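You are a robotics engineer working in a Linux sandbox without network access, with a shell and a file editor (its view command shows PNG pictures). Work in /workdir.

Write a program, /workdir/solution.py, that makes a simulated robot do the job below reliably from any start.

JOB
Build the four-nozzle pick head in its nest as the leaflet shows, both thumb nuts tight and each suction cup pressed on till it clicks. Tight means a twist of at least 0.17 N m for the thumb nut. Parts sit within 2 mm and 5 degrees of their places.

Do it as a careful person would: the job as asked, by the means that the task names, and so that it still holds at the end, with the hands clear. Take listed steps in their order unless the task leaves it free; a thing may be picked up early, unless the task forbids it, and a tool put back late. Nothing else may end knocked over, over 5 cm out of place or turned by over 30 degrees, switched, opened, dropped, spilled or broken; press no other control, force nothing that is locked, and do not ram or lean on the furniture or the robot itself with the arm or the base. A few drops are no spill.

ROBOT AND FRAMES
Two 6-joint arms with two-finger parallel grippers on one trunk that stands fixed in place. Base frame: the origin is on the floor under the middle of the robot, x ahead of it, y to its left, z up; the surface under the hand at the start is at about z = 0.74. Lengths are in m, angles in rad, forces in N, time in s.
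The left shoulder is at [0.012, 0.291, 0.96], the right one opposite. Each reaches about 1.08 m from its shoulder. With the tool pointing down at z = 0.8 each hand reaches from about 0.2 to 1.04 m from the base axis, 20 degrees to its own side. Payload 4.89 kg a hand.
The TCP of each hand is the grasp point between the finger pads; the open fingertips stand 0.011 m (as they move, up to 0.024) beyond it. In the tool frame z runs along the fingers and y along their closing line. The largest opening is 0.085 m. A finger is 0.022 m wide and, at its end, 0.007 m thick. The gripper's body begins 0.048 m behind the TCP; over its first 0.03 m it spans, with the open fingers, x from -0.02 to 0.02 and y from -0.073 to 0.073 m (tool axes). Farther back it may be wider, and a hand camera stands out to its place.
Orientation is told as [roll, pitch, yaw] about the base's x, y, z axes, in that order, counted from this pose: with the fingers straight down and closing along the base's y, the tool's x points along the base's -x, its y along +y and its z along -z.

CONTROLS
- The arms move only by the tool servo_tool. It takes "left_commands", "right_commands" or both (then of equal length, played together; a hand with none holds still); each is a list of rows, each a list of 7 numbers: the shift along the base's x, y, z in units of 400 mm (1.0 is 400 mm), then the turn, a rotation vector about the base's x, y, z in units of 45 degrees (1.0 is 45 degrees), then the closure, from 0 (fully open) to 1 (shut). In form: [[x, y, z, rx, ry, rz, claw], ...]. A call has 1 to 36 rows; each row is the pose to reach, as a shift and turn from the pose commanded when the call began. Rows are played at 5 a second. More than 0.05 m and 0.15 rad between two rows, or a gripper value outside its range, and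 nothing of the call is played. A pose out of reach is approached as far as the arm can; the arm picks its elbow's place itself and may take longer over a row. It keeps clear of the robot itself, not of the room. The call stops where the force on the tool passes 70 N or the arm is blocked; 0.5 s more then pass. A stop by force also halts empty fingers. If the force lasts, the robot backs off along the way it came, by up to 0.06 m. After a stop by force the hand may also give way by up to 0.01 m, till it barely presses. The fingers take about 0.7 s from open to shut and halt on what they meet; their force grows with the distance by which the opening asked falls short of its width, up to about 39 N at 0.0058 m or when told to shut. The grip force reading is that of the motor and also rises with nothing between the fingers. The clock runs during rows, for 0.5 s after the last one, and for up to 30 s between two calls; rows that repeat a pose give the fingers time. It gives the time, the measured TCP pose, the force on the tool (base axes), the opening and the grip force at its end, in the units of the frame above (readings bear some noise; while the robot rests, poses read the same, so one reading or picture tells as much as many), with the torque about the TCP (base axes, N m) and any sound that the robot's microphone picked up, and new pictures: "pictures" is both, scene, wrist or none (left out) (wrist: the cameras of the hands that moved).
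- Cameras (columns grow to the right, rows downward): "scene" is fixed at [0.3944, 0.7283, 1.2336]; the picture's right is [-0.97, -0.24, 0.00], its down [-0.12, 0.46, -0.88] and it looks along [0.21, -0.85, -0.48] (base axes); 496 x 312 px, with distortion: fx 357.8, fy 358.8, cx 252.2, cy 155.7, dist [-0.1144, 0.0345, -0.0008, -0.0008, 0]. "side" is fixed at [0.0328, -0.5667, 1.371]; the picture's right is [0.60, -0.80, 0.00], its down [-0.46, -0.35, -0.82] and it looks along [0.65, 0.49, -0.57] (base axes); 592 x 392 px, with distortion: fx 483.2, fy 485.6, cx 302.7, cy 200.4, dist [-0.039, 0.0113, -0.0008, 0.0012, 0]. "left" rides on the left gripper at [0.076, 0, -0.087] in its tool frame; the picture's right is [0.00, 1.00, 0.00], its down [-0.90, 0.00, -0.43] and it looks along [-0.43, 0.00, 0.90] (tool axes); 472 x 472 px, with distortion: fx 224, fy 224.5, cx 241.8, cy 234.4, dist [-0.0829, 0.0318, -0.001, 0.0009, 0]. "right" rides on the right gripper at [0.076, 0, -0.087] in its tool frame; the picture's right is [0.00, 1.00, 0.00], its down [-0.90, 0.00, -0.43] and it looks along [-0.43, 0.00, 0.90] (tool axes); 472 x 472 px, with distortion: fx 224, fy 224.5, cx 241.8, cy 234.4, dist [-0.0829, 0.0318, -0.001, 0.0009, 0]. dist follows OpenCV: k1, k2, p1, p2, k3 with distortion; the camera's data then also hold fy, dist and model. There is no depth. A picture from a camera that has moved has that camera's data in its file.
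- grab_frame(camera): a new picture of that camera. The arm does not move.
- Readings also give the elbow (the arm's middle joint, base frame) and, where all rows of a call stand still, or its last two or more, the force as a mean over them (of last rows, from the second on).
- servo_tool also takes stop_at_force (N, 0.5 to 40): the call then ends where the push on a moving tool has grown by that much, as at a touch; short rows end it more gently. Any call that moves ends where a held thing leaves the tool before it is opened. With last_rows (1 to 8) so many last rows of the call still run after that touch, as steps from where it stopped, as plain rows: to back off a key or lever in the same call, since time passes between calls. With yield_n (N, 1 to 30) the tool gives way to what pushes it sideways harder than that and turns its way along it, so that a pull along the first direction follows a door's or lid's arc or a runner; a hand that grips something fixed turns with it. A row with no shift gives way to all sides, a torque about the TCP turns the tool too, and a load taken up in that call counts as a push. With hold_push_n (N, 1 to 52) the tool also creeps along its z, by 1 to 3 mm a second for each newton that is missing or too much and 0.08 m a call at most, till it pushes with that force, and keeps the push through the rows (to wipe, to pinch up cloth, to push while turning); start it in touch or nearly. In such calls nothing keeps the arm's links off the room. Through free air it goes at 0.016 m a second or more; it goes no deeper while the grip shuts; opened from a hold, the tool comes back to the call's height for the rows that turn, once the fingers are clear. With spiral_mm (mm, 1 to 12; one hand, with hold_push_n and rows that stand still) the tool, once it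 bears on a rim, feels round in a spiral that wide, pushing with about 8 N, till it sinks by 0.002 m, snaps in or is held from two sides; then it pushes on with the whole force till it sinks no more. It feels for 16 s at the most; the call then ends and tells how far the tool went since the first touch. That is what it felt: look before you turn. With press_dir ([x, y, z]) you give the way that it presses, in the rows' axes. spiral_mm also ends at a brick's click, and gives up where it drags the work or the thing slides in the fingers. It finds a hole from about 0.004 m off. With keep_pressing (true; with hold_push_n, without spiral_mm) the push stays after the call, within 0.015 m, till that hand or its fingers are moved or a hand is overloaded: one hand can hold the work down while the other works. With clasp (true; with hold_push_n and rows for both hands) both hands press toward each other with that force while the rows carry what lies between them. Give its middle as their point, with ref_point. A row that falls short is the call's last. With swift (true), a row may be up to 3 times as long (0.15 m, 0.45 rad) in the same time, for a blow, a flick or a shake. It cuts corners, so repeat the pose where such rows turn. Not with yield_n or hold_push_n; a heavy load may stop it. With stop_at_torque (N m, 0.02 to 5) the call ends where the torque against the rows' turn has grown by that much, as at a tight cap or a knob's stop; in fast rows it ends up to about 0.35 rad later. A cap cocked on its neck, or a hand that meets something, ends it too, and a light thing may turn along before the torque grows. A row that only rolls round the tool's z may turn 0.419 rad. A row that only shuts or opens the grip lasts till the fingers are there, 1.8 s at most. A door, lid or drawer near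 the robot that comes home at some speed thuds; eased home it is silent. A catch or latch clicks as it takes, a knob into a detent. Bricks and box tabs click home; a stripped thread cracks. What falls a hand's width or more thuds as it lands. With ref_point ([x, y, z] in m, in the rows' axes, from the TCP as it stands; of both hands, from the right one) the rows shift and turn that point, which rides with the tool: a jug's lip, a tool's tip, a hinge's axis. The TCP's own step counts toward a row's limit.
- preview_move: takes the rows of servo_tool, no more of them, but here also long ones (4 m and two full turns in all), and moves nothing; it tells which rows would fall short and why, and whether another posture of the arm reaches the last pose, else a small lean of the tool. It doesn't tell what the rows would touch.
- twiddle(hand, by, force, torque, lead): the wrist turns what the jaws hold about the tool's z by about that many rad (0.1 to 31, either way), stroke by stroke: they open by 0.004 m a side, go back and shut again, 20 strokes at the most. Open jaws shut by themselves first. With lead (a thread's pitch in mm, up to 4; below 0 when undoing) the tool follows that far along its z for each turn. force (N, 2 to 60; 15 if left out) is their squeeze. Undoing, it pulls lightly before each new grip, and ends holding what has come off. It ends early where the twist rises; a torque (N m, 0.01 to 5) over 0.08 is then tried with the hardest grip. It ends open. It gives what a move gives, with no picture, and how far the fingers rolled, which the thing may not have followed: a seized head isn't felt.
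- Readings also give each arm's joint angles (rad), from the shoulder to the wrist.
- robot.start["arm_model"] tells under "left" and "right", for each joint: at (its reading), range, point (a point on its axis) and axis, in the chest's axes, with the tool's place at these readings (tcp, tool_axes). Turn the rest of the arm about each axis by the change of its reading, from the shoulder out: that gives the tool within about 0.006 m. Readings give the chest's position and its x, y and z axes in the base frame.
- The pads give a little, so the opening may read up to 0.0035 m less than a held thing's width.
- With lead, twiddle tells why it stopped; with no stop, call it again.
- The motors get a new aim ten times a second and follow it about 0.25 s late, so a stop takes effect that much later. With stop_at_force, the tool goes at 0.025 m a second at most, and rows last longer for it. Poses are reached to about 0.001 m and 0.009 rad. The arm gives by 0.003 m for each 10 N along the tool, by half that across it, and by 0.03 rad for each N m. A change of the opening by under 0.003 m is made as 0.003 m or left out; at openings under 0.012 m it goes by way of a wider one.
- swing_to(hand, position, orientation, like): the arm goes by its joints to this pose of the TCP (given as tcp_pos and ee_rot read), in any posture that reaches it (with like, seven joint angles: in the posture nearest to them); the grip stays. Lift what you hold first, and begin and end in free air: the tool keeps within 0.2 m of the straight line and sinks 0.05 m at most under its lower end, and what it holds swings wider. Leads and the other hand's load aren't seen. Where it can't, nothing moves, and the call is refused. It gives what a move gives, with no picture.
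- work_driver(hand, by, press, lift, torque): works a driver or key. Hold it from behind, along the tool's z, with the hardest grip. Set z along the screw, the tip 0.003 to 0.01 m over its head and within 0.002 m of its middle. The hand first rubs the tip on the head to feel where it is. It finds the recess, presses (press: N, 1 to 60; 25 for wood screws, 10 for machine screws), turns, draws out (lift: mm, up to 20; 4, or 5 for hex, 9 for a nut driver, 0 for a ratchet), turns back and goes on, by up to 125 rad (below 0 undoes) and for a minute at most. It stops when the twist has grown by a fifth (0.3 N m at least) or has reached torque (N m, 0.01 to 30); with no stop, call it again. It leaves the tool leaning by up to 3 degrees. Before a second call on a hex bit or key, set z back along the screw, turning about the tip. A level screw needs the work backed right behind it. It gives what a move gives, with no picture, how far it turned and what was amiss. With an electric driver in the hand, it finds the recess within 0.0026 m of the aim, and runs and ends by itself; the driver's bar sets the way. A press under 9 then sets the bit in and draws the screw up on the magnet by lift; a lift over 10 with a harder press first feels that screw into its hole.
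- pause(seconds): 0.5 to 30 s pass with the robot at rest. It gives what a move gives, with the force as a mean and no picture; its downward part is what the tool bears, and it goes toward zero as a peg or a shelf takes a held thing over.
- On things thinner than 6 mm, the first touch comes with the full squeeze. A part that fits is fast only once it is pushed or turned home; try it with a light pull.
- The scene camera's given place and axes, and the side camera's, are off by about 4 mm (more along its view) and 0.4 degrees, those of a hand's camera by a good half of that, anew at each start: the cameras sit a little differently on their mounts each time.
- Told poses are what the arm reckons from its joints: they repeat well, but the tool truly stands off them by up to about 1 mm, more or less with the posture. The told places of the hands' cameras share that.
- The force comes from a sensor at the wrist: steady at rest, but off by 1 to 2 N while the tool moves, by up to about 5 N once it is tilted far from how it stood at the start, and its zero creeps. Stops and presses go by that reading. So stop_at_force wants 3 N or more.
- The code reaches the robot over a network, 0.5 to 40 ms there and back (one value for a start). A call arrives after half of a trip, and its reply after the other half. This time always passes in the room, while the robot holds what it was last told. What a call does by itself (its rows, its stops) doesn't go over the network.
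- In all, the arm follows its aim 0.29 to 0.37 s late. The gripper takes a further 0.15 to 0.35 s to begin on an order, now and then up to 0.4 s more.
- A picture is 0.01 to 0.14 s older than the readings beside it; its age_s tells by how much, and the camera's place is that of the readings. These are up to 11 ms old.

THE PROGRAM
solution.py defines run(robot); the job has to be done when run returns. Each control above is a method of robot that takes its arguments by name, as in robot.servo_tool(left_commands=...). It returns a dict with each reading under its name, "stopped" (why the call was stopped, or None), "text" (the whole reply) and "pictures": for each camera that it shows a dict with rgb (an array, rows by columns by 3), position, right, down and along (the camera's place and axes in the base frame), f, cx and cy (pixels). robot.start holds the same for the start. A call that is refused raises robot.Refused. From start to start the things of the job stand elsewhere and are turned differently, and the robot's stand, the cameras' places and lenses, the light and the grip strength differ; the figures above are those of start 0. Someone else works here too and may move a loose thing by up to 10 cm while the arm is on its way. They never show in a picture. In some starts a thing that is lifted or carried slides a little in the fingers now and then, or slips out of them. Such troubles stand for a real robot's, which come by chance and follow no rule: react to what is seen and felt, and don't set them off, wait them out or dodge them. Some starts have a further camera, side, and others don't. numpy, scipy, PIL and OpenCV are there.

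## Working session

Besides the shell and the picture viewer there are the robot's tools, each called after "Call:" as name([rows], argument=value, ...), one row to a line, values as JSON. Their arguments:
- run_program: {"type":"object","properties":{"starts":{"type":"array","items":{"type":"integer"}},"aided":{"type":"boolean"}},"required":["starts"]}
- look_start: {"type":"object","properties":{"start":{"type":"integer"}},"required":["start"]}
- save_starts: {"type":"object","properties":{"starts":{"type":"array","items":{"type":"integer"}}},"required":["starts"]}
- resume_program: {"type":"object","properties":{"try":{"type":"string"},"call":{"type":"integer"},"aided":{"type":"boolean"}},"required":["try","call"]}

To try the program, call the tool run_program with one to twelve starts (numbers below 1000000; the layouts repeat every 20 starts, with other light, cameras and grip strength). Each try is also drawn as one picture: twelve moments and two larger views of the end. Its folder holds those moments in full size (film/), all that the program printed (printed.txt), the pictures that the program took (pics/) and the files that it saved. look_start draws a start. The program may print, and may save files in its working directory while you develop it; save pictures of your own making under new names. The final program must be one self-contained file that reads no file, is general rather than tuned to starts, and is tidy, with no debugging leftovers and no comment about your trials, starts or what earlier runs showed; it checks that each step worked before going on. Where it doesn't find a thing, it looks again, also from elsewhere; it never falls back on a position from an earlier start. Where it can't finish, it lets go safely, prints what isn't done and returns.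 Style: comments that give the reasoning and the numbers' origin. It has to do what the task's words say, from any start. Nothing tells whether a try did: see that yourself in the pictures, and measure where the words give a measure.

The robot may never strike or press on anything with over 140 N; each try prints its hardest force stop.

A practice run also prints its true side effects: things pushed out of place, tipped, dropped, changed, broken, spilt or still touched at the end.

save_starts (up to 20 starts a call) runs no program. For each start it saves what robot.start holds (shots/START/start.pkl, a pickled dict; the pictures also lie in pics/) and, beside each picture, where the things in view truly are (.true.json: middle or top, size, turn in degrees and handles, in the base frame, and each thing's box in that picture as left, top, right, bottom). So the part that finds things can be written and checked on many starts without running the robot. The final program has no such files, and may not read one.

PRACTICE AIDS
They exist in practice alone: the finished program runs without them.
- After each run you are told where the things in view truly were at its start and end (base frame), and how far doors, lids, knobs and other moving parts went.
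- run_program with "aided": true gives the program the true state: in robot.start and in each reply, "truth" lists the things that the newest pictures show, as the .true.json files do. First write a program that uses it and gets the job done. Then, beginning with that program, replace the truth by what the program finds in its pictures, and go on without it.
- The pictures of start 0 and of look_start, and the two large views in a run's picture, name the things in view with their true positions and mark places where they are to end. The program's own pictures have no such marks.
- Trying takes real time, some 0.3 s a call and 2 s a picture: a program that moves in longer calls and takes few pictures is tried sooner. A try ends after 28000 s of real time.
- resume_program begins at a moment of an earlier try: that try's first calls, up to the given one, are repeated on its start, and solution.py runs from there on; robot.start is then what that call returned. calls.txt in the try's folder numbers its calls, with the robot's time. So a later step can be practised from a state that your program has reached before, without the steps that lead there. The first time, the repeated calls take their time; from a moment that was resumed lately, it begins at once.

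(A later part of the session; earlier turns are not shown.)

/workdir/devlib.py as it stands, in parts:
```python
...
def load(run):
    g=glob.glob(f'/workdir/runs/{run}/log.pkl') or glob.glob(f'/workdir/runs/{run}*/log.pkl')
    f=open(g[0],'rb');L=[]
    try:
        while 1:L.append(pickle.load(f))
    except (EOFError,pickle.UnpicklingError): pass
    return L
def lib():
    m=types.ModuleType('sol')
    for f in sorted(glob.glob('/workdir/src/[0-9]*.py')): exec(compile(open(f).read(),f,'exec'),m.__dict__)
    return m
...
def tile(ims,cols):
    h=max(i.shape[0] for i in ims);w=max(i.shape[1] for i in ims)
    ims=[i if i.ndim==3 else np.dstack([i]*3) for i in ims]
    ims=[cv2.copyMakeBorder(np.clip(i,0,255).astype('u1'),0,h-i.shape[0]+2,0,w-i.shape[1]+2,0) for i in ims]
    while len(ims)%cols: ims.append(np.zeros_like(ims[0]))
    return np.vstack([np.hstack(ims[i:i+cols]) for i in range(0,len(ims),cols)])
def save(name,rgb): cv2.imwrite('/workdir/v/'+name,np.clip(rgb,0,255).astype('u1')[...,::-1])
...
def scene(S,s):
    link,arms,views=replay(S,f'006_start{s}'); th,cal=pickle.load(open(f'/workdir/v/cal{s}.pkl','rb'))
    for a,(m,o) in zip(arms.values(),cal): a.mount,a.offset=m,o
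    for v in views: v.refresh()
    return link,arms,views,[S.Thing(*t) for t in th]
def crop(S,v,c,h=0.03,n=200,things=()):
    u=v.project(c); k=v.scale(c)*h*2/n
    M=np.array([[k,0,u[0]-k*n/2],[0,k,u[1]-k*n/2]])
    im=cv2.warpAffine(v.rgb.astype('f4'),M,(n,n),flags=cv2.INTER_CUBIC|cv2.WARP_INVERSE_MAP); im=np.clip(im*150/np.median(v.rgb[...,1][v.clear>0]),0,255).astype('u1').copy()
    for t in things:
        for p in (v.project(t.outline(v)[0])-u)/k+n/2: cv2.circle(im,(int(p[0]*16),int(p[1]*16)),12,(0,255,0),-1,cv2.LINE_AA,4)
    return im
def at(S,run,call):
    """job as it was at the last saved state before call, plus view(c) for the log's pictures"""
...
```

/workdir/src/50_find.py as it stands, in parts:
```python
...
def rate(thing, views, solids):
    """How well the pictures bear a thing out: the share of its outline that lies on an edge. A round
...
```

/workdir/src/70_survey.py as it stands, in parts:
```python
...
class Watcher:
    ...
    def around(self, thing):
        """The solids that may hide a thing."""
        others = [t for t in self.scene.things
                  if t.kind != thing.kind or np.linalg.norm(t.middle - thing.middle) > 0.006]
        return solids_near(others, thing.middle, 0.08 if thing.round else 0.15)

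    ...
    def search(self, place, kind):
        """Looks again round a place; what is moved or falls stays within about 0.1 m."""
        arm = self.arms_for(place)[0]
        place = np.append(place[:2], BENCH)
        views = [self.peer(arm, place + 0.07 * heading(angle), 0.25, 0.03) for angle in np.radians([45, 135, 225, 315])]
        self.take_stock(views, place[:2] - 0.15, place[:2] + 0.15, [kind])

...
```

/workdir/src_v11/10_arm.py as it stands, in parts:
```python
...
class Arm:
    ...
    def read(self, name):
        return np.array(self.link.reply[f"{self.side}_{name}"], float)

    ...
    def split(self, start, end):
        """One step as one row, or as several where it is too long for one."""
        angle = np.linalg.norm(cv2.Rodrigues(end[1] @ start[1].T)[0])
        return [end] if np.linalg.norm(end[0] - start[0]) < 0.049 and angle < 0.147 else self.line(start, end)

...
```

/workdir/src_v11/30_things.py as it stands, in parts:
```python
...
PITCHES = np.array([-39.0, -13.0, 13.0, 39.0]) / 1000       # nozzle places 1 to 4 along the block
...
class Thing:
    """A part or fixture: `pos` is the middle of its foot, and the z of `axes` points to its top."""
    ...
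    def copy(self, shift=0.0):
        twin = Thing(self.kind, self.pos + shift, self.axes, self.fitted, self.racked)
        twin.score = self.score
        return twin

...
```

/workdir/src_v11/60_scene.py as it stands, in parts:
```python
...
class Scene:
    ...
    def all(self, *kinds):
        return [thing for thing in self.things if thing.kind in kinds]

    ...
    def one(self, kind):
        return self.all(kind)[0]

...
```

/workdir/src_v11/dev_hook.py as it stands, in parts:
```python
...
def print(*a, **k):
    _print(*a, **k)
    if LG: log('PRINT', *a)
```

Call:
run_program(starts=[4106,1308,1317,1319,1301,2102,2109])

```text
start 4106: the program ran to its end; ended at 929 s after 330 calls; force stops 0; side effects: none; picture: runs/034_start4106/film.png
truly, at the start (base frame, m): manifold block middle [0.73, 0.006, 0.777], turned -89.0 degrees; guide bush middle [0.57, 0.098, 0.748], turned -87.0 degrees; nozzle shaft middle [0.661, 0.247, 0.777], turned -87.0 degrees; guide bush middle [0.523, 0.045, 0.753], turned -90.0 degrees; nozzle shaft middle [0.664, 0.205, 0.777], turned -87.0 degrees; guide bush middle [0.5, -0.075, 0.753], turned -24.0 degrees; nozzle shaft middle [0.666, 0.163, 0.777], turned -87.0 degrees; guide bush middle [0.741, 0.208, 0.753], turned -165.0 degrees; nozzle shaft middle [0.668, 0.121, 0.777], turned -87.0 degrees; spacer sleeve middle [0.596, -0.285, 0.767], turned -49.0 degrees; spacer sleeve middle [0.662, -0.218, 0.757], turned -127.0 degrees; keeper bar middle [0.523, 0.185, 0.744], turned 98.0 degrees; suction cup middle [0.451, -0.118, 0.751], turned -96.0 degrees; suction cup middle [0.529, 0.007, 0.751], turned -96.0 degrees; suction cup middle [0.492, -0.116, 0.751], turned -128.0 degrees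; suction cup middle [0.432, -0.169, 0.751], turned -47.0 degrees
truly, at the end (base frame, m): manifold block middle [0.605, -0.06, 0.787], turned -90.0 degrees; guide bush middle [0.605, -0.099, 0.773], turned -98.0 degrees; nozzle shaft middle [0.605, -0.099, 0.797], turned -87.0 degrees; guide bush middle [0.605, -0.021, 0.773], turned -90.0 degrees; nozzle shaft middle [0.605, -0.073, 0.797], turned -87.0 degrees; guide bush middle [0.605, -0.047, 0.773], turned -23.0 degrees; nozzle shaft middle [0.605, -0.047, 0.797], turned -87.0 degrees; guide bush middle [0.605, -0.073, 0.773], turned -165.0 degrees; nozzle shaft middle [0.605, -0.021, 0.797], turned -87.0 degrees; spacer sleeve middle [0.605, -0.136, 0.791], turned -49.0 degrees; spacer sleeve middle [0.605, 0.016, 0.791], turned -127.0 degrees; keeper bar middle [0.605, -0.06, 0.812], turned 90.0 degrees; suction cup middle [0.605, -0.073, 0.831], turned -97.0 degrees; suction cup middle [0.605, -0.047, 0.831], turned -140.0 degrees; suction cup middle [0.605, -0.021, 0.831], turned -129.0 degrees; suction cup middle [0.605, -0.099, 0.831], turned -47.0 degrees
The pick head is built.

start 1308: the program ran to its end; ended at 1107 s after 461 calls; force stops 0; side effects: none; picture: runs/034_start1308/film.png
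truly, at the start (base frame, m): manifold block middle [0.773, -0.149, 0.777], turned 111.0 degrees; guide bush middle [0.527, 0.163, 0.748], turned 11.0 degrees; nozzle shaft middle [0.629, 0.342, 0.777], turned -94.0 degrees; guide bush middle [0.765, 0.08, 0.753], turned -100.0 degrees; nozzle shaft middle [0.627, 0.3, 0.777], turned -94.0 degrees; guide bush middle [0.589, 0.424, 0.753], turned 59.0 degrees; nozzle shaft middle [0.624, 0.258, 0.777], turned -94.0 degrees; guide bush middle [0.737, 0.191, 0.753], turned -110.0 degrees; nozzle shaft middle [0.622, 0.216, 0.777], turned -94.0 degrees; spacer sleeve middle [0.528, -0.179, 0.757], turned 2.0 degrees; spacer sleeve middle [0.516, 0.009, 0.757], turned -134.0 degrees; keeper bar middle [0.49, 0.074, 0.744], turned -126.0 degrees; suction cup middle [0.774, -0.352, 0.751], turned -88.0 degrees; suction cup middle [0.505, -0.079, 0.751], turned -105.0 degrees; suction cup middle [0.504, 0.093, 0.759], turned -172.0 degrees; suction cup middle [0.654, -0.223, 0.76], turned -56.0 degrees
truly, at the end (base frame, m): manifold block middle [0.655, 0.041, 0.787], turned 90.0 degrees; guide bush middle [0.655, 0.002, 0.773], turned 34.0 degrees; nozzle shaft middle [0.656, 0.002, 0.797], turned -93.0 degrees; guide bush middle [0.655, 0.079, 0.773], turned -103.0 degrees; nozzle shaft middle [0.655, 0.054, 0.797], turned -92.0 degrees; guide bush middle [0.655, 0.028, 0.773], turned 60.0 degrees; nozzle shaft middle [0.655, 0.079, 0.797], turned -94.0 degrees; guide bush middle [0.655, 0.054, 0.773], turned -109.0 degrees; nozzle shaft middle [0.655, 0.028, 0.797], turned -110.0 degrees; spacer sleeve middle [0.656, -0.035, 0.791], turned 5.0 degrees; spacer sleeve middle [0.655, 0.116, 0.791], turned -134.0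 degrees; keeper bar middle [0.656, 0.04, 0.812], turned -90.0 degrees; suction cup middle [0.655, 0.028, 0.831], turned -88.0 degrees; suction cup middle [0.655, 0.053, 0.831], turned -105.0 degrees; suction cup middle [0.655, 0.079, 0.831], turned -169.0 degrees; suction cup middle [0.656, 0.002, 0.831], turned -59.0 degrees
sabotage; trying again
sabotage; trying again
sabotage; trying again
sabotage; trying again
the sleeve met something on the bench; trying again
sabotage; trying again
The pick head is built.

start 1317: the program ran to its end; ended at 1157 s after 466 calls; force stops 0; side effects: none; picture: runs/034_start1317/film.png
truly, at the start (base frame, m): manifold block middle [0.832, 0.136, 0.777], turned -78.0 degrees; guide bush middle [0.57, 0.24, 0.753], turned 30.0 degrees; nozzle shaft middle [0.741, 0.311, 0.777], turned -86.0 degrees; guide bush middle [0.644, 0.031, 0.753], turned 35.0 degrees; nozzle shaft middle [0.743, 0.27, 0.777], turned -86.0 degrees; guide bush middle [0.688, 0.374, 0.753], turned 146.0 degrees; nozzle shaft middle [0.746, 0.228, 0.777], turned -86.0 degrees; guide bush middle [0.555, 0.068, 0.753], turned 58.0 degrees; nozzle shaft middle [0.749, 0.186, 0.777], turned -86.0 degrees; spacer sleeve middle [0.817, -0.172, 0.757], turned -64.0 degrees; spacer sleeve middle [0.648, -0.011, 0.757], turned 90.0 degrees; keeper bar middle [0.585, 0.352, 0.744], turned -70.0 degrees; suction cup middle [0.598, -0.304, 0.751], turned -109.0 degrees; suction cup middle [0.705, 0.018, 0.761], turned 103.0 degrees; suction cup middle [0.876, -0.243, 0.751], turned 8.0 degrees; suction cup middle [0.573, -0.071, 0.751], turned 78.0 degrees
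truly, at the end (base frame, m): manifold block middle [0.705, 0.04, 0.787], turned -90.0 degrees; guide bush middle [0.706, 0.027, 0.773], turned 33.0 degrees; nozzle shaft middle [0.705, 0.001, 0.797], turned -85.0 degrees; guide bush middle [0.705, 0.079, 0.773], turned 36.0 degrees; nozzle shaft middle [0.706, 0.027, 0.797], turned -82.0 degrees; guide bush middle [0.705, 0.001, 0.773], turned 146.0 degrees; nozzle shaft middle [0.705, 0.053, 0.797], turned -85.0 degrees; guide bush middle [0.705, 0.053, 0.773], turned 58.0 degrees; nozzle shaft middle [0.706, 0.079, 0.797], turned -66.0 degrees; spacer sleeve middle [0.706, -0.036, 0.791], turned -64.0 degrees; spacer sleeve middle [0.706, 0.116, 0.791], turned 147.0 degrees; keeper bar middle [0.705, 0.04, 0.812], turned -90.0 degrees; suction cup middle [0.706, 0.027, 0.831], turned -107.0 degrees; suction cup middle [0.705, 0.001, 0.831], turned 103.0 degrees; suction cup middle [0.706, 0.079, 0.831], turned 15.0 degrees; suction cup middle [0.705, 0.053, 0.831], turned 78.0 degrees
sabotage; trying again
the block is not plain to see in its place; trying again
the left hand was stopped: stopped in row 7 (left hand): the held thing left the tool; the commanded pose is now the measured one; trying again
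sabotage; trying again
the shaft is not plain to see in its place; trying again
sabotage; trying again
sabotage; trying again
the nut fell off its stud; trying again
the left hand was stopped: stopped in row 1 (left hand): the held thing left the tool; the commanded pose is now the measured one; trying again
sabotage; trying again
The pick head is built.

start 1319: the program ran to its end; ended at 870 s after 377 calls; force stops 0; side effects: none; picture: runs/034_start1319/film.png
truly, at the start (base frame, m): manifold block middle [0.834, -0.042, 0.777], turned -94.0 degrees; guide bush middle [0.587, 0.22, 0.753], turned -145.0 degrees; nozzle shaft middle [0.776, 0.272, 0.777], turned -108.0 degrees; guide bush middle [0.616, 0.17, 0.753], turned -113.0 degrees; nozzle shaft middle [0.764, 0.232, 0.777], turned -108.0 degrees; guide bush middle [0.763, -0.065, 0.753], turned 10.0 degrees; nozzle shaft middle [0.751, 0.192, 0.777], turned -108.0 degrees; guide bush middle [0.867, 0.113, 0.753], turned 48.0 degrees; nozzle shaft middle [0.738, 0.152, 0.777], turned -108.0 degrees; spacer sleeve middle [0.547, -0.199, 0.757], turned -83.0 degrees; spacer sleeve middle [0.623, -0.184, 0.757], turned 166.0 degrees; keeper bar middle [0.502, -0.088, 0.744], turned 13.0 degrees; suction cup middle [0.563, -0.077, 0.759], turned 72.0 degrees; suction cup middle [0.863, -0.213, 0.751], turned 56.0 degrees; suction cup middle [0.767, 0.054, 0.751], turned -164.0 degrees; suction cup middle [0.735, -0.317, 0.76], turned 7.0 degrees
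truly, at the end (base frame, m): manifold block middle [0.705, -0.01, 0.787], turned -90.0 degrees; guide bush middle [0.705, -0.049, 0.773], turned -144.0 degrees; nozzle shaft middle [0.705, -0.049, 0.797], turned -107.0 degrees; guide bush middle [0.705, 0.003, 0.773], turned -113.0 degrees; nozzle shaft middle [0.705, -0.023, 0.797], turned -107.0 degrees; guide bush middle [0.705, 0.029, 0.773], turned 12.0 degrees; nozzle shaft middle [0.705, 0.003, 0.797], turned -107.0 degrees; guide bush middle [0.705, -0.023, 0.773], turned 48.0 degrees; nozzle shaft middle [0.705, 0.029, 0.797], turned -100.0 degrees; spacer sleeve middle [0.705, -0.086, 0.791], turned -84.0 degrees; spacer sleeve middle [0.705, 0.066, 0.791], turned 165.0 degrees; keeper bar middle [0.705, -0.01, 0.812], turned 90.0 degrees; suction cup middle [0.705, -0.023, 0.831], turned 114.0 degrees; suction cup middle [0.706, 0.003, 0.831], turned 56.0 degrees; suction cup middle [0.705, 0.029, 0.831], turned -104.0 degrees; suction cup middle [0.705, -0.049, 0.831], turned 8.0 degrees
sabotage; trying again
sabotage; trying again
sabotage; trying again
sabotage; trying again
sabotage; trying again
sabotage; trying again
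The pick head is built.

start 1301: the program ran to its end; ended at 1470 s after 661 calls; force stops 0; side effects: none; picture: runs/034_start1301/film.png
truly, at the start (base frame, m): manifold block middle [0.722, 0.112, 0.777], turned 68.0 degrees; guide bush middle [0.537, 0.278, 0.753], turned -136.0 degrees; nozzle shaft middle [0.631, 0.335, 0.777], turned -90.0 degrees; guide bush middle [0.651, 0.089, 0.748], turned -93.0 degrees; nozzle shaft middle [0.631, 0.293, 0.777], turned -90.0 degrees; guide bush middle [0.437, 0.116, 0.753], turned 54.0 degrees; nozzle shaft middle [0.631, 0.251, 0.777], turned -90.0 degrees; guide bush middle [0.612, -0.172, 0.758], turned 131.0 degrees; nozzle shaft middle [0.631, 0.209, 0.777], turned -90.0 degrees; spacer sleeve middle [0.537, 0.13, 0.757], turned -152.0 degrees; spacer sleeve middle [0.378, -0.116, 0.757], turned 22.0 degrees; keeper bar middle [0.511, 0.268, 0.744], turned 79.0 degrees; suction cup middle [0.608, 0.048, 0.761], turned -169.0 degrees; suction cup middle [0.532, -0.055, 0.751], turned 46.0 degrees; suction cup middle [0.425, 0.015, 0.751], turned -61.0 degrees; suction cup middle [0.661, -0.153, 0.747], turned -76.0 degrees
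truly, at the end (base frame, m): manifold block middle [0.605, 0.04, 0.787], turned 90.0 degrees; guide bush middle [0.605, 0.053, 0.773], turned -60.0 degrees; nozzle shaft middle [0.605, 0.001, 0.797], turned -90.0 degrees; guide bush middle [0.606, 0.027, 0.773], turned -125.0 degrees; nozzle shaft middle [0.606, 0.027, 0.797], turned -90.0 degrees; guide bush middle [0.605, 0.079, 0.773], turned 55.0 degrees; nozzle shaft middle [0.605, 0.053, 0.797], turned -90.0 degrees; guide bush middle [0.606, 0.001, 0.773], turned 167.0 degrees; nozzle shaft middle [0.606, 0.079, 0.797], turned -91.0 degrees; spacer sleeve middle [0.605, 0.115, 0.791], turned -149.0 degrees; spacer sleeve middle [0.605, -0.036, 0.791], turned 21.0 degrees; keeper bar middle [0.605, 0.04, 0.812], turned 90.0 degrees; suction cup middle [0.606, 0.027, 0.831], turned -171.0 degrees; suction cup middle [0.605, 0.053, 0.831], turned -158.0 degrees; suction cup middle [0.606, 0.079, 0.831], turned -62.0 degrees; suction cup middle [0.605, 0.001, 0.831], turned -163.0 degrees
sabotage; trying again
sabotage; trying again
sabotage; trying again
the bush is not where it was; trying again
the bush may stand on its head; trying again
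sabotage; trying again
sabotage; trying again
the left hand was stopped: stopped in row 5 (left hand): the held thing left the tool; the commanded pose is now the measured one; trying again
sabotage; trying again
the left hand was stopped: stopped in row 8 (left hand): the held thing left the tool; the commanded pose is now the measured one; trying again
the fingers missed the bar; trying again
sabotage; trying again
sabotage; trying again
The pick head is built.

start 2102: the program ran to its end; ended at 904 s after 325 calls; force stops 0; side effects: none; picture: runs/034_start2102/film.png
truly, at the start (base frame, m): manifold block middle [0.774, 0.022, 0.777], turned 110.0 degrees; guide bush middle [0.747, 0.311, 0.753], turned 179.0 degrees; nozzle shaft middle [0.642, 0.329, 0.777], turned -88.0 degrees; guide bush middle [0.483, 0.119, 0.753], turned -76.0 degrees; nozzle shaft middle [0.643, 0.288, 0.777], turned -88.0 degrees; guide bush middle [0.519, 0.272, 0.753], turned 117.0 degrees; nozzle shaft middle [0.644, 0.246, 0.777], turned -88.0 degrees; guide bush middle [0.658, 0.384, 0.753], turned 73.0 degrees; nozzle shaft middle [0.646, 0.204, 0.777], turned -88.0 degrees; spacer sleeve middle [0.492, -0.342, 0.757], turned 65.0 degrees; spacer sleeve middle [0.819, -0.189, 0.757], turned 39.0 degrees; keeper bar middle [0.499, -0.068, 0.744], turned 165.0 degrees; suction cup middle [0.78, -0.31, 0.751], turned -20.0 degrees; suction cup middle [0.576, -0.005, 0.751], turned 133.0 degrees; suction cup middle [0.605, 0.048, 0.748], turned 88.0 degrees; suction cup middle [0.535, 0.04, 0.751], turned -174.0 degrees
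truly, at the end (base frame, m): manifold block middle [0.655, 0.04, 0.787], turned 90.0 degrees; guide bush middle [0.655, 0.027, 0.773], turned 180.0 degrees; nozzle shaft middle [0.655, 0.001, 0.797], turned -87.0 degrees; guide bush middle [0.656, 0.079, 0.773], turned -80.0 degrees; nozzle shaft middle [0.655, 0.027, 0.797], turned -87.0 degrees; guide bush middle [0.655, 0.053, 0.773], turned 118.0 degrees; nozzle shaft middle [0.655, 0.052, 0.797], turned -87.0 degrees; guide bush middle [0.655, 0.001, 0.773], turned 75.0 degrees; nozzle shaft middle [0.656, 0.079, 0.797], turned -88.0 degrees; spacer sleeve middle [0.655, -0.036, 0.791], turned 64.0 degrees; spacer sleeve middle [0.656, 0.116, 0.791], turned 39.0 degrees; keeper bar middle [0.655, 0.039, 0.812], turned 90.0 degrees; suction cup middle [0.656, 0.079, 0.832], turned -19.0 degrees; suction cup middle [0.655, 0.053, 0.831], turned 88.0 degrees; suction cup middle [0.655, 0.027, 0.831], turned 76.0 degrees; suction cup middle [0.655, 0.0, 0.831], turned -173.0 degrees
the bush did not go home; trying again
The pick head is built.

start 2109: the program ran to its end; ended at 1175 s after 499 calls; force stops 0; side effects: none; picture: runs/034_start2109/film.png
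truly, at the start (base frame, m): manifold block middle [0.758, 0.034, 0.777], turned -89.0 degrees; guide bush middle [0.501, 0.052, 0.753], turned 84.0 degrees; nozzle shaft middle [0.715, 0.333, 0.777], turned -93.0 degrees; guide bush middle [0.514, 0.314, 0.753], turned 60.0 degrees; nozzle shaft middle [0.713, 0.291, 0.777], turned -93.0 degrees; guide bush middle [0.744, 0.259, 0.753], turned 127.0 degrees; nozzle shaft middle [0.711, 0.249, 0.777], turned -93.0 degrees; guide bush middle [0.564, 0.416, 0.753], turned -12.0 degrees; nozzle shaft middle [0.709, 0.207, 0.777], turned -93.0 degrees; spacer sleeve middle [0.69, -0.231, 0.757], turned -9.0 degrees; spacer sleeve middle [0.693, -0.047, 0.757], turned -22.0 degrees; keeper bar middle [0.44, 0.129, 0.744], turned 97.0 degrees; suction cup middle [0.769, -0.332, 0.751], turned -50.0 degrees; suction cup middle [0.667, 0.144, 0.751], turned 173.0 degrees; suction cup middle [0.479, -0.128, 0.751], turned -86.0 degrees; suction cup middle [0.516, 0.089, 0.751], turned -117.0 degrees
truly, at the end (base frame, m): manifold block middle [0.605, 0.04, 0.787], turned -90.0 degrees; guide bush middle [0.605, 0.079, 0.773], turned 82.0 degrees; nozzle shaft middle [0.605, 0.053, 0.797], turned -97.0 degrees; guide bush middle [0.605, 0.027, 0.773], turned 60.0 degrees; nozzle shaft middle [0.606, 0.079, 0.797], turned -97.0 degrees; guide bush middle [0.605, 0.053, 0.773], turned 36.0 degrees; nozzle shaft middle [0.605, 0.027, 0.797], turned -135.0 degrees; guide bush middle [0.605, 0.001, 0.773], turned -10.0 degrees; nozzle shaft middle [0.605, 0.001, 0.797], turned -95.0 degrees; spacer sleeve middle [0.605, -0.036, 0.791], turned -9.0 degrees; spacer sleeve middle [0.605, 0.116, 0.791], turned -19.0 degrees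; keeper bar middle [0.605, 0.04, 0.812], turned 90.0 degrees; suction cup middle [0.605, 0.027, 0.836], turned -48.0 degrees; suction cup middle [0.605, 0.053, 0.831], turned -171.0 degrees; suction cup middle [0.606, 0.079, 0.831], turned -85.0 degrees; suction cup middle [0.605, 0.001, 0.831], turned 16.0 degrees
the left hand was stopped: stopped in row 6 (left hand): the held thing left the tool; the commanded pose is now the measured one; trying again
the shaft did not go home; trying again
the shaft is not plain to see in its place; trying again
the shaft did not go home; trying again
the shaft is not plain to see in its place; trying again
the shaft is not where it was; trying again
the left hand was stopped: stopped in row 6 (left hand): the held thing left the tool; the commanded pose is now the measured one; trying again
the left hand was stopped: stopped in row 8 (left hand): the held thing left the tool; the commanded pose is now the measured one; trying again
the nut is not where it was; trying again
The pick head is built.
```

```bash
cd /workdir; sed -n '/STEP 14/,$p' runs/034_start2109/dev.txt | cut -c1-260; cat endv.py
```

```text
#410 88s ==== STEP 14 black cup 410
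#410 88s SLIDE black cup -5.49 1.83
#413 88s hover black cup right [0.199 -0.131 0] 0.983
#415 88s grip black cup [0.087 -0.242 -0.062] 16.3
#417 88s tap [-0.798 -0.128 9.969] [-1.1 -1.5 0.9] stopped in row 1 (right hand): touch
#418 88s press [-0.098 0.572 1.569] [-3.9 -1.9 18.6] True None
#421 88s ==== STEP 15 black cup 421
#421 88s SLIDE black cup -3.59 3.99
#424 88s hover black cup right [0.299 -0.172 0] 0.984
#426 88s grip black cup [-0.365 -0.051 -0.066] 16.3
#428 89s tap [0.565 0.385 13.25] [-0.5 -0.1 1.9] stopped in row 1 (right hand): touch
#429 89s press [1.165 0.885 12.95] [-2.3 -1 20.9] False None
#431 89s tap [-1.535 -1.215 8.054] [-0.7 -0.1 -5.8] stopped in row 4 (right hand): touch
#431 89s press [-1.535 -1.215 8.054] [-0.7 -0.1 -5.8] True stopped in row 4 (right hand): touch
#434 89s ==== STEP 16 blue cup 434
#434 89s SLIDE blue cup -2.62 4.72
#440 89s hover blue cup left [-0.03 0.222 0] 0.877
#442 89s grip blue cup [-0.437 -0.339 0.381] 14.8
#444 89s tap [-0.208 0.329 11.48] [-0.2 0.4 -0.2] stopped in row 1 (left hand): touch
#445 89s press [0.892 -0.371 4.384] [-4.3 1.9 20.7] True None
#448 89s ==== STEP 17 blue cup 448
#453 90s inspect blue cup [0.518 0.085 0.747] [0.996 -0.027 0.09] 0.826
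#453 91s ASIDE blue cup [0.518 0.085 0.747] [0.996 -0.027 0.09] -> [0.51 0.081 0.748] [-0.5 0.866 -0]
#453 91s SLIDE blue cup 2.96 2.93
#456 91s hover blue cup left [-0.165 0.091 0] 0.782
#459 91s grip blue cup [0.264 0.018 -0.201] 14.8
#462 92s tap [0.446 -0.18 2.968] [-0.3 -0.5 0.9] stopped in row 1 (left hand): touch
#465 92s placed blue cup [0.511 0.08 0.748] 0.823
#470 93s inspect blue cup [0.511 0.08 0.749] [-0.477 0.878 0.023] 0.869
#470 93s ASIDE blue cup [0.511 0.08 0.749] [-0.477 0.878 0.023] -> [0.49 0.09 0.74] [0 -0 1]
#473 93s hover blue cup left [0.042 0.051 0] 0.599
#476 93s grip blue cup [-0.218 0.344 0.291] 14.8
#479 94s tap [0.455 0.33 0.736] [2.3 2.5 -0.5] stopped in row 1 (left hand): touch
#482 94s placed blue cup [0.49 0.09 0.74] 0.901
#485 94s hover blue cup left [-0.012 0.35 0] 0.863
#487 94s grip blue cup [0.323 0.154 -0.815] 14.4
#489 94s tap [-0.244 0.053 6.3] [-0.5 0.2 -0.5] stopped in row 1 (left hand): touch
#490 94s press [0.356 -0.447 -0.2] [-3 1.3 19.9] True None
#498 95s review block 0.94 bush 0.00 bush 0.00 bush 0.00 bush 0.00 shaft 0.00 shaft 0.00 shaft 0.00 shaft 0.00 sleeve 0.00 sleeve 0.00 bar 0.99 nut 0.88 nut 0.85 black cup 0.90 black cup 0.57 blue cup 0.64 blue cup 0.61
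#499 95s PRINT The pick head is built.
#499 95s cpu 95
# crops of the head from each run's last own pictures that see it
import sys,glob,json,re,numpy as np,cv2
from devlib import tile,save
ims=[]
for d in sorted(glob.glob(f'/workdir/runs/{sys.argv[1]}_*')):
    lay=int(d.split('start')[1])%20
    js=sorted(glob.glob(d+'/pics/*.json')); js=[j for j in js if 'true' not in j]
    f=sorted(glob.glob(d+'/film/*.png'))
    for p in f[-1:]:
        im=cv2.imread(p)[...,::-1].copy(); cv2.putText(im,d[-4:],(5,20),0,.7,(255,255,0),2); ims.append(cv2.resize(im,(480,int(480*im.shape[0]/im.shape[1]))))
save('a.png',tile(ims,3))
```

```bash
cd /workdir && cat > t84.py <<'E'
from devlib import *
S=lib(); run='034_start2109'
L=load(run)
for c in list(range(416,421))+list(range(427,435)):
    n,kw,o=L[c]; s='right'
    if 'clock' in o: print(c,n,{k:v for k,v in kw.items() if 'comm' not in k},np.round(np.array(kw.get('right_commands',[[0]*7]))[:,[0,1,2,6]]*[400,400,400,1],1).tolist()[-4:],o['clock'],np.round(o[s+'_tcp_pos'],4),np.round(o[s+'_contact_force'],1),round(o[s+'_finger_gap'],4),(o['stopped'] or '')[:50],[l for l in o['text'].splitlines() if 'heard' in l])
job,views,L=at(S,run,448); vs=views(491,499)
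b=job.scene.one('bar').middle
save('a.png',tile([crop(S,v,b+S.UP*.01,0.065,600) for v in vs],2))
for t in job.scene.all('black cup','blue cup'):
    if t.fitted: print(t.kind,t.pos,[round(S.rate(t.copy(S.UP*r),vs,job.around(t)),2) for r in np.arange(0,.011,.001)])
E
python3 t84.py
```

```text
416 servo_tool {} [[86.2, 140.4, 94.4, 1.0], [103.5, 168.5, 99.8, 1.0], [117.6, 191.5, 100.2, 1.0], [126.0, 205.1, 100.2, 1.0]] 1024.5 [0.6056 0.0788 0.8718] [-0.4 -0.2  0.4] 0.0192  []
417 servo_tool {'stop_at_force': 5.0} [[0.0, -0.1, -26.5, 1.0]] 1026.0 [0.6049 0.0781 0.8601] [-1.1 -1.5  0.9] 0.0196 stopped in row 1 (right hand): the force on the to []
418 servo_tool {'hold_push_n': 20.0, 'press_dir': [0.0, 0.0, -1.0]} [[0.0, 0.0, 0.0, 1.0], [0.0, 0.0, 0.0, 1.0], [0.0, 0.0, 0.0, 1.0], [0.0, 0.0, 0.0, 1.0]] 1028.3 [0.6056 0.0788 0.8517] [-3.9 -1.9 18.6] 0.0196  ['heard: snap']
419 servo_tool {} [[0.0, 0.0, 1.0, 1.0]] 1029.2 [0.6056 0.0789 0.8517] [-4.1 -2.1 18.5] 0.0196  []
420 servo_tool {} [[0.0, 0.0, 0.0, 0.6]] 1030.8 [0.6055 0.0787 0.8518] [-0.1  0.1  0.6] 0.0296  []
427 servo_tool {} [[-128.8, 282.6, 97.9, 1.0], [-141.6, 310.5, 97.9, 1.0], [-152.8, 335.1, 97.8, 1.0], [-163.1, 357.8, 98.1, 1.0]] 1044.1 [0.6059 0.0271 0.8713] [-0.9 -0.3  0.1] 0.0189  []
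428 servo_tool {'stop_at_force': 5.0} [[-0.0, -0.2, -26.4, 1.0]] 1045.5 [0.6063 0.0268 0.8634] [-0.5 -0.1  1.9] 0.0192 stopped in row 1 (right hand): the force on the to []
429 servo_tool {'hold_push_n': 20.0, 'press_dir': [0.0, 0.0, -1.0]} [[0.0, 0.0, 0.0, 1.0], [0.0, 0.0, 0.0, 1.0], [0.0, 0.0, 0.0, 1.0], [0.0, 0.0, 0.0, 1.0]] 1047.7 [0.6069 0.0273 0.8631] [-2.3 -1.  20.9] 0.0192  []
430 servo_tool {} [[0.0, 0.0, 4.0, 1.0]] 1048.6 [0.6061 0.0268 0.8632] [-0.9 -0.4 13.1] 0.0192  []
431 servo_tool {'stop_at_force': 5.0} [[0.0, 0.0, 3.0, 1.0], [-1.2, -0.9, 3.0, 1.0], [-1.2, -0.9, 3.0, 1.0], [-1.2, -0.9, -22.0, 1.0]] 1050.3 [0.6042 0.0252 0.8582] [-0.7 -0.1 -5.8] 0.0192 stopped in row 4 (right hand): the force on the to ['heard: snap']
432 servo_tool {} [[0.0, 0.0, 1.0, 1.0]] 1051.2 [0.6045 0.0256 0.8595] [-0.5  0.  -5.8] 0.0192  []
433 servo_tool {} [[0.0, 0.0, 0.0, 0.6]] 1053.3 [0.6046 0.0256 0.8595] [-0.5  0.   0.2] 0.0296  []
434 servo_tool {} [[0.0, 0.0, 15.0, 0.6], [0.0, 0.0, 30.0, 0.6]] 1054.4 [0.6044 0.0254 0.8916] [-0.7 -0.7  0.3] 0.0296  []
black cup [0.6054 0.0787 0.8205] [np.float64(0.66), np.float64(0.87), np.float64(0.72), np.float64(0.48), np.float64(0.4), np.float64(0.33), np.float64(0.29), np.float64(0.3), np.float64(0.29), np.float64(0.23), np.float64(0.25)]
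black cup [0.6055 0.0267 0.8205] [np.float64(0.39), np.float64(0.46), np.float64(0.59), np.float64(0.57), np.float64(0.76), np.float64(0.81), np.float64(0.55), np.float64(0.42), np.float64(0.37), np.float64(0.32), np.float64(0.3)]
blue cup [0.6055 0.0527 0.8205] [np.float64(0.53), np.float64(0.63), np.float64(0.45), np.float64(0.34), np.float64(0.31), np.float64(0.28), np.float64(0.28), np.float64(0.24), np.float64(0.22), np.float64(0.23), np.float64(0.2)]
```

View /workdir/v/a.png

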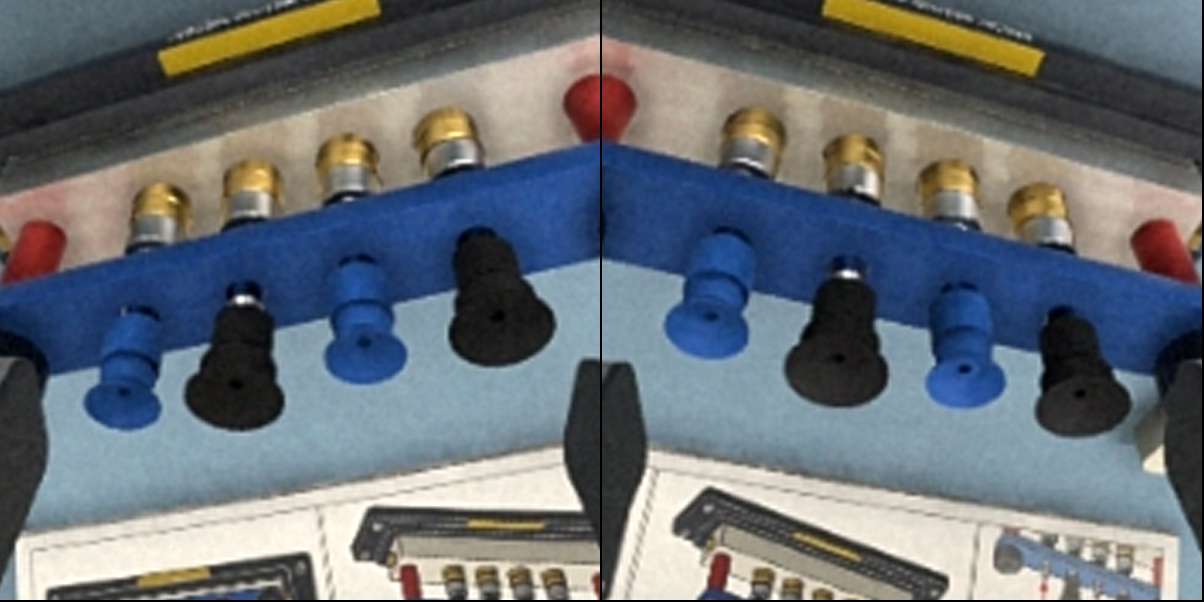

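```bash
cd /workdir && cat > t85.py <<'E'
from devlib import *
S=lib()
for d in sorted(glob.glob('runs/03[1-4]*/dev.txt')):
    txt=open(d).read(); run=d.split('/')[1]
    import re
    m=re.search(r'#(\d+) \d+s review',txt)
    if not m: continue
    c=int(m.group(1)); job,views,L=at(S,run,c); vs=views(c-6,c)[-2:]
    b=job.scene.one('block'); nest=job.scene.one('nest')
    last=S.Thing('blue cup',b.pos+nest.axes@[S.PITCHES[3],0,.0705],nest.axes,fitted=True); job.scene.things.append(last)
    out=[]
    for t in job.scene.all(*S.FASTENED):
        if t.fitted:
            sc=[S.rate(t.copy(S.UP*r),vs,job.around(t)) for r in np.arange(0,.0101,.001)]
            out.append('%s %d %.2f/%.2f'%(t.kind[:3],np.argmax(sc),max(sc[:3]),max(sc[4:])))
    print(run,' | '.join(out))
E
python3 t85.py; grep -B7 -A8 'block is not plain' runs/034_start1317/dev.txt | cut -c1-200;  grep -B12 -A8 'fell off' runs/034_start1317/dev.txt | cut -c1-200
```

```text
031_start1205 nut 2 0.87/0.33 | nut 1 0.78/0.28 | bla 1 0.80/0.42 | bla 1 0.81/0.35 | blu 1 0.57/0.28 | blu 1 0.57/0.27
031_start4009 nut 1 0.75/0.20 | nut 0 0.73/0.21 | bla 1 0.72/0.32 | bla 1 0.70/0.33 | blu 1 0.61/0.30 | blu 1 0.57/0.29
031_start4013 nut 0 0.79/0.22 | nut 0 0.74/0.20 | bla 0 0.87/0.32 | bla 0 0.90/0.27 | blu 0 0.60/0.27 | blu 0 0.62/0.30
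031_start4015 nut 1 0.86/0.27 | nut 0 0.77/0.23 | bla 0 0.75/0.36 | bla 0 0.87/0.32 | blu 1 0.61/0.27 | blu 1 0.57/0.32
031_start4016 nut 1 0.88/0.27 | nut 1 0.82/0.26 | bla 1 0.85/0.37 | bla 1 0.78/0.40 | blu 1 0.63/0.31 | blu 1 0.53/0.26
032_start1202 nut 1 0.92/0.29 | nut 0 0.80/0.27 | bla 1 0.88/0.41 | bla 1 0.89/0.39 | blu 1 0.62/0.33 | blu 1 0.60/0.33
032_start1214 nut 1 0.91/0.28 | nut 0 0.67/0.23 | bla 1 0.69/0.36 | bla 1 0.68/0.36 | blu 1 0.57/0.27 | blu 1 0.53/0.26
033_start1207 nut 1 0.77/0.23 | nut 0 0.72/0.24 | bla 1 0.70/0.33 | bla 0 0.73/0.32 | blu 1 0.62/0.29 | blu 0 0.53/0.24
033_start1300 nut 1 0.75/0.24 | nut 1 0.66/0.18 | bla 0 0.75/0.37 | bla 1 0.72/0.35 | blu 1 0.49/0.25 | blu 1 0.50/0.26
033_start1303 nut 1 0.84/0.27 | nut 1 0.62/0.19 | bla 1 0.78/0.39 | bla 1 0.73/0.37 | blu 1 0.60/0.29 | blu 1 0.58/0.27
033_start1306 nut 1 0.85/0.25 | nut 1 0.76/0.25 | bla 1 0.91/0.38 | bla 1 0.89/0.36 | blu 1 0.61/0.30 | blu 1 0.62/0.31
033_start1311 nut 0 0.60/0.14 | nut 0 0.71/0.22 | bla 1 0.68/0.36 | bla 1 0.75/0.34 | blu 1 0.56/0.25 | blu 1 0.55/0.23
033_start1312 nut 1 0.78/0.23 | nut 0 0.76/0.21 | bla 0 0.63/0.32 | bla 1 0.80/0.34 | blu 0 0.58/0.25 | blu 0 0.49/0.19
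034_start1301 nut 0 0.81/0.25 | nut 0 0.73/0.25 | bla 1 0.76/0.33 | bla 1 0.83/0.32 | blu 0 0.61/0.27 | blu 1 0.58/0.28
034_start1308 nut 0 0.54/0.15 | nut 0 0.65/0.23 | bla 0 0.68/0.33 | bla 0 0.71/0.31 | blu 1 0.51/0.24 | blu 1 0.50/0.21
034_start1317 nut 1 0.84/0.25 | nut 0 0.86/0.23 | bla 1 0.81/0.34 | bla 0 0.85/0.32 | blu 1 0.61/0.29 | blu 0 0.58/0.26
034_start1319 nut 1 0.89/0.25 | nut 0 0.74/0.21 | bla 1 0.84/0.32 | bla 0 0.85/0.31 | blu 1 0.60/0.28 | blu 1 0.61/0.30
034_start2102 nut 1 0.88/0.25 | nut 1 0.81/0.25 | bla 1 0.79/0.33 | bla 1 0.80/0.32 | blu 1 0.53/0.25 | blu 1 0.50/0.26
034_start2109 nut 1 0.87/0.28 | nut 1 0.85/0.25 | bla 1 0.87/0.40 | bla 5 0.59/0.81 | blu 1 0.63/0.31 | blu 1 0.60/0.29
034_start4106 nut 1 0.84/0.30 | nut 0 0.72/0.20 | bla 1 0.81/0.36 | bla 0 0.84/0.31 | blu 1 0.65/0.28 | blu 1 0.62/0.29
#68 23s PRINT sabotage; trying again
#75 23s seated block [0.22 0.12 0.1 0.06]
#83 41s ASIDE block [0.78 0.08 0.757] [0.991 0.131 -0] -> [0.454 0.111 0.751] [0.47 -0.47 0.748]
#86 41s hover block left [-0.032 0.194 0] 0.813
#88 41s grip block [0.105 -0.215 0.028] 24.1
#90 41s tap [0.471 -0.309 -0.195] [1 0.4 1.5] stopped in row 1 (left hand): touch
#93 41s placed block [0.449 0.12 0.751] 0.277
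#93 41s PRINT the block is not plain to see in its place; trying again
#105 43s hover block left [0.129 0.055 0] 0.969
#107 43s grip block [-0.012 -0.352 -0.044] 34
#109 43s tap [0.096 -0.359 9.2] [-0.6 -0.2 -3.7] stopped in row 1 (left hand): touch
#110 43s tap [-0.004 -0.059 7.7] [0.3 0.2 -3.5] stopped in row 4 (left hand): touch
#111 43s tap [0.596 0.741 9.7] [-1.9 -0.5 -3.5] stopped in row 4 (left hand): touch
#112 43s tap [-0.304 0.241 8.5] [0.3 0 -3.8] stopped in row 4 (left hand): touch
#113 43s tap [0.196 0.541 5.9] [0.4 -0.2 -1.6] stopped in row 4 (left hand): touch
#116 43s follow [0.278 0.625 0]
#303 51s grip nut [-0.082 -0.164 0.109] 24.4
#306 51s SABOTAGE nut 3 12 [0.781 -0.062 0.808]
#307 51s PRINT sabotage; trying again
#319 52s hover nut left [1.172 1.952 0] 0.705
#321 52s grip nut [0.179 0.15 0.409] 24.8
#323 52s tap [0.258 0.074 7.7] [-0.2 -0.7 2.4] stopped in row 1 (left hand): touch
#324 52s tap [0.258 -0.026 7.7] [-0.4 -0.7 2.4] stopped in row 4 (left hand): touch
#325 52s tap [0.158 -0.026 7.6] [-0.2 -1.2 1.5] stopped in row 4 (left hand): touch
#326 52s tap [-0.742 0.074 7.9] [0.1 -0.1 2.2] stopped in row 4 (left hand): touch
#327 52s tap [0.258 1.474 5.9] [0 -0.5 -0.1] stopped in row 4 (left hand): touch
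#328 52s twiddle [704.5 116 847.9] 0.0366 fingers rolled: 6.999 / strokes: 3
#331 52s twiddle [704.9 116.5 855.4] 0 fingers rolled: 0.0 / strokes: 0 / stopped: the grip shut on nothing
#331 52s PRINT the nut fell off its stud; trying again
#339 53s seated nut [0.17 0.24 0.06]
#351 104s inspect nut [0.705 0.116 0.83] [0 0 -1] 0.834
#351 104s ASIDE nut [0.705 0.116 0.83] [0 0 -1] -> [0.595 0.053 0.752] [0 1 -0]
#354 104s hover nut left [-0.037 0.012 0] 0.63
#357 104s grip nut [-0.006 0.171 0.353] 24.8
#359 105s PRINT the left hand was stopped: stopped in row 1 (left hand): the held thing left the tool; the commanded pose is now the measured one; trying again
#372 106s hover nut left [0.149 -0.331 0] 0.931
#374 106s grip nut [-0.181 0.628 -0.091] 24.8
```

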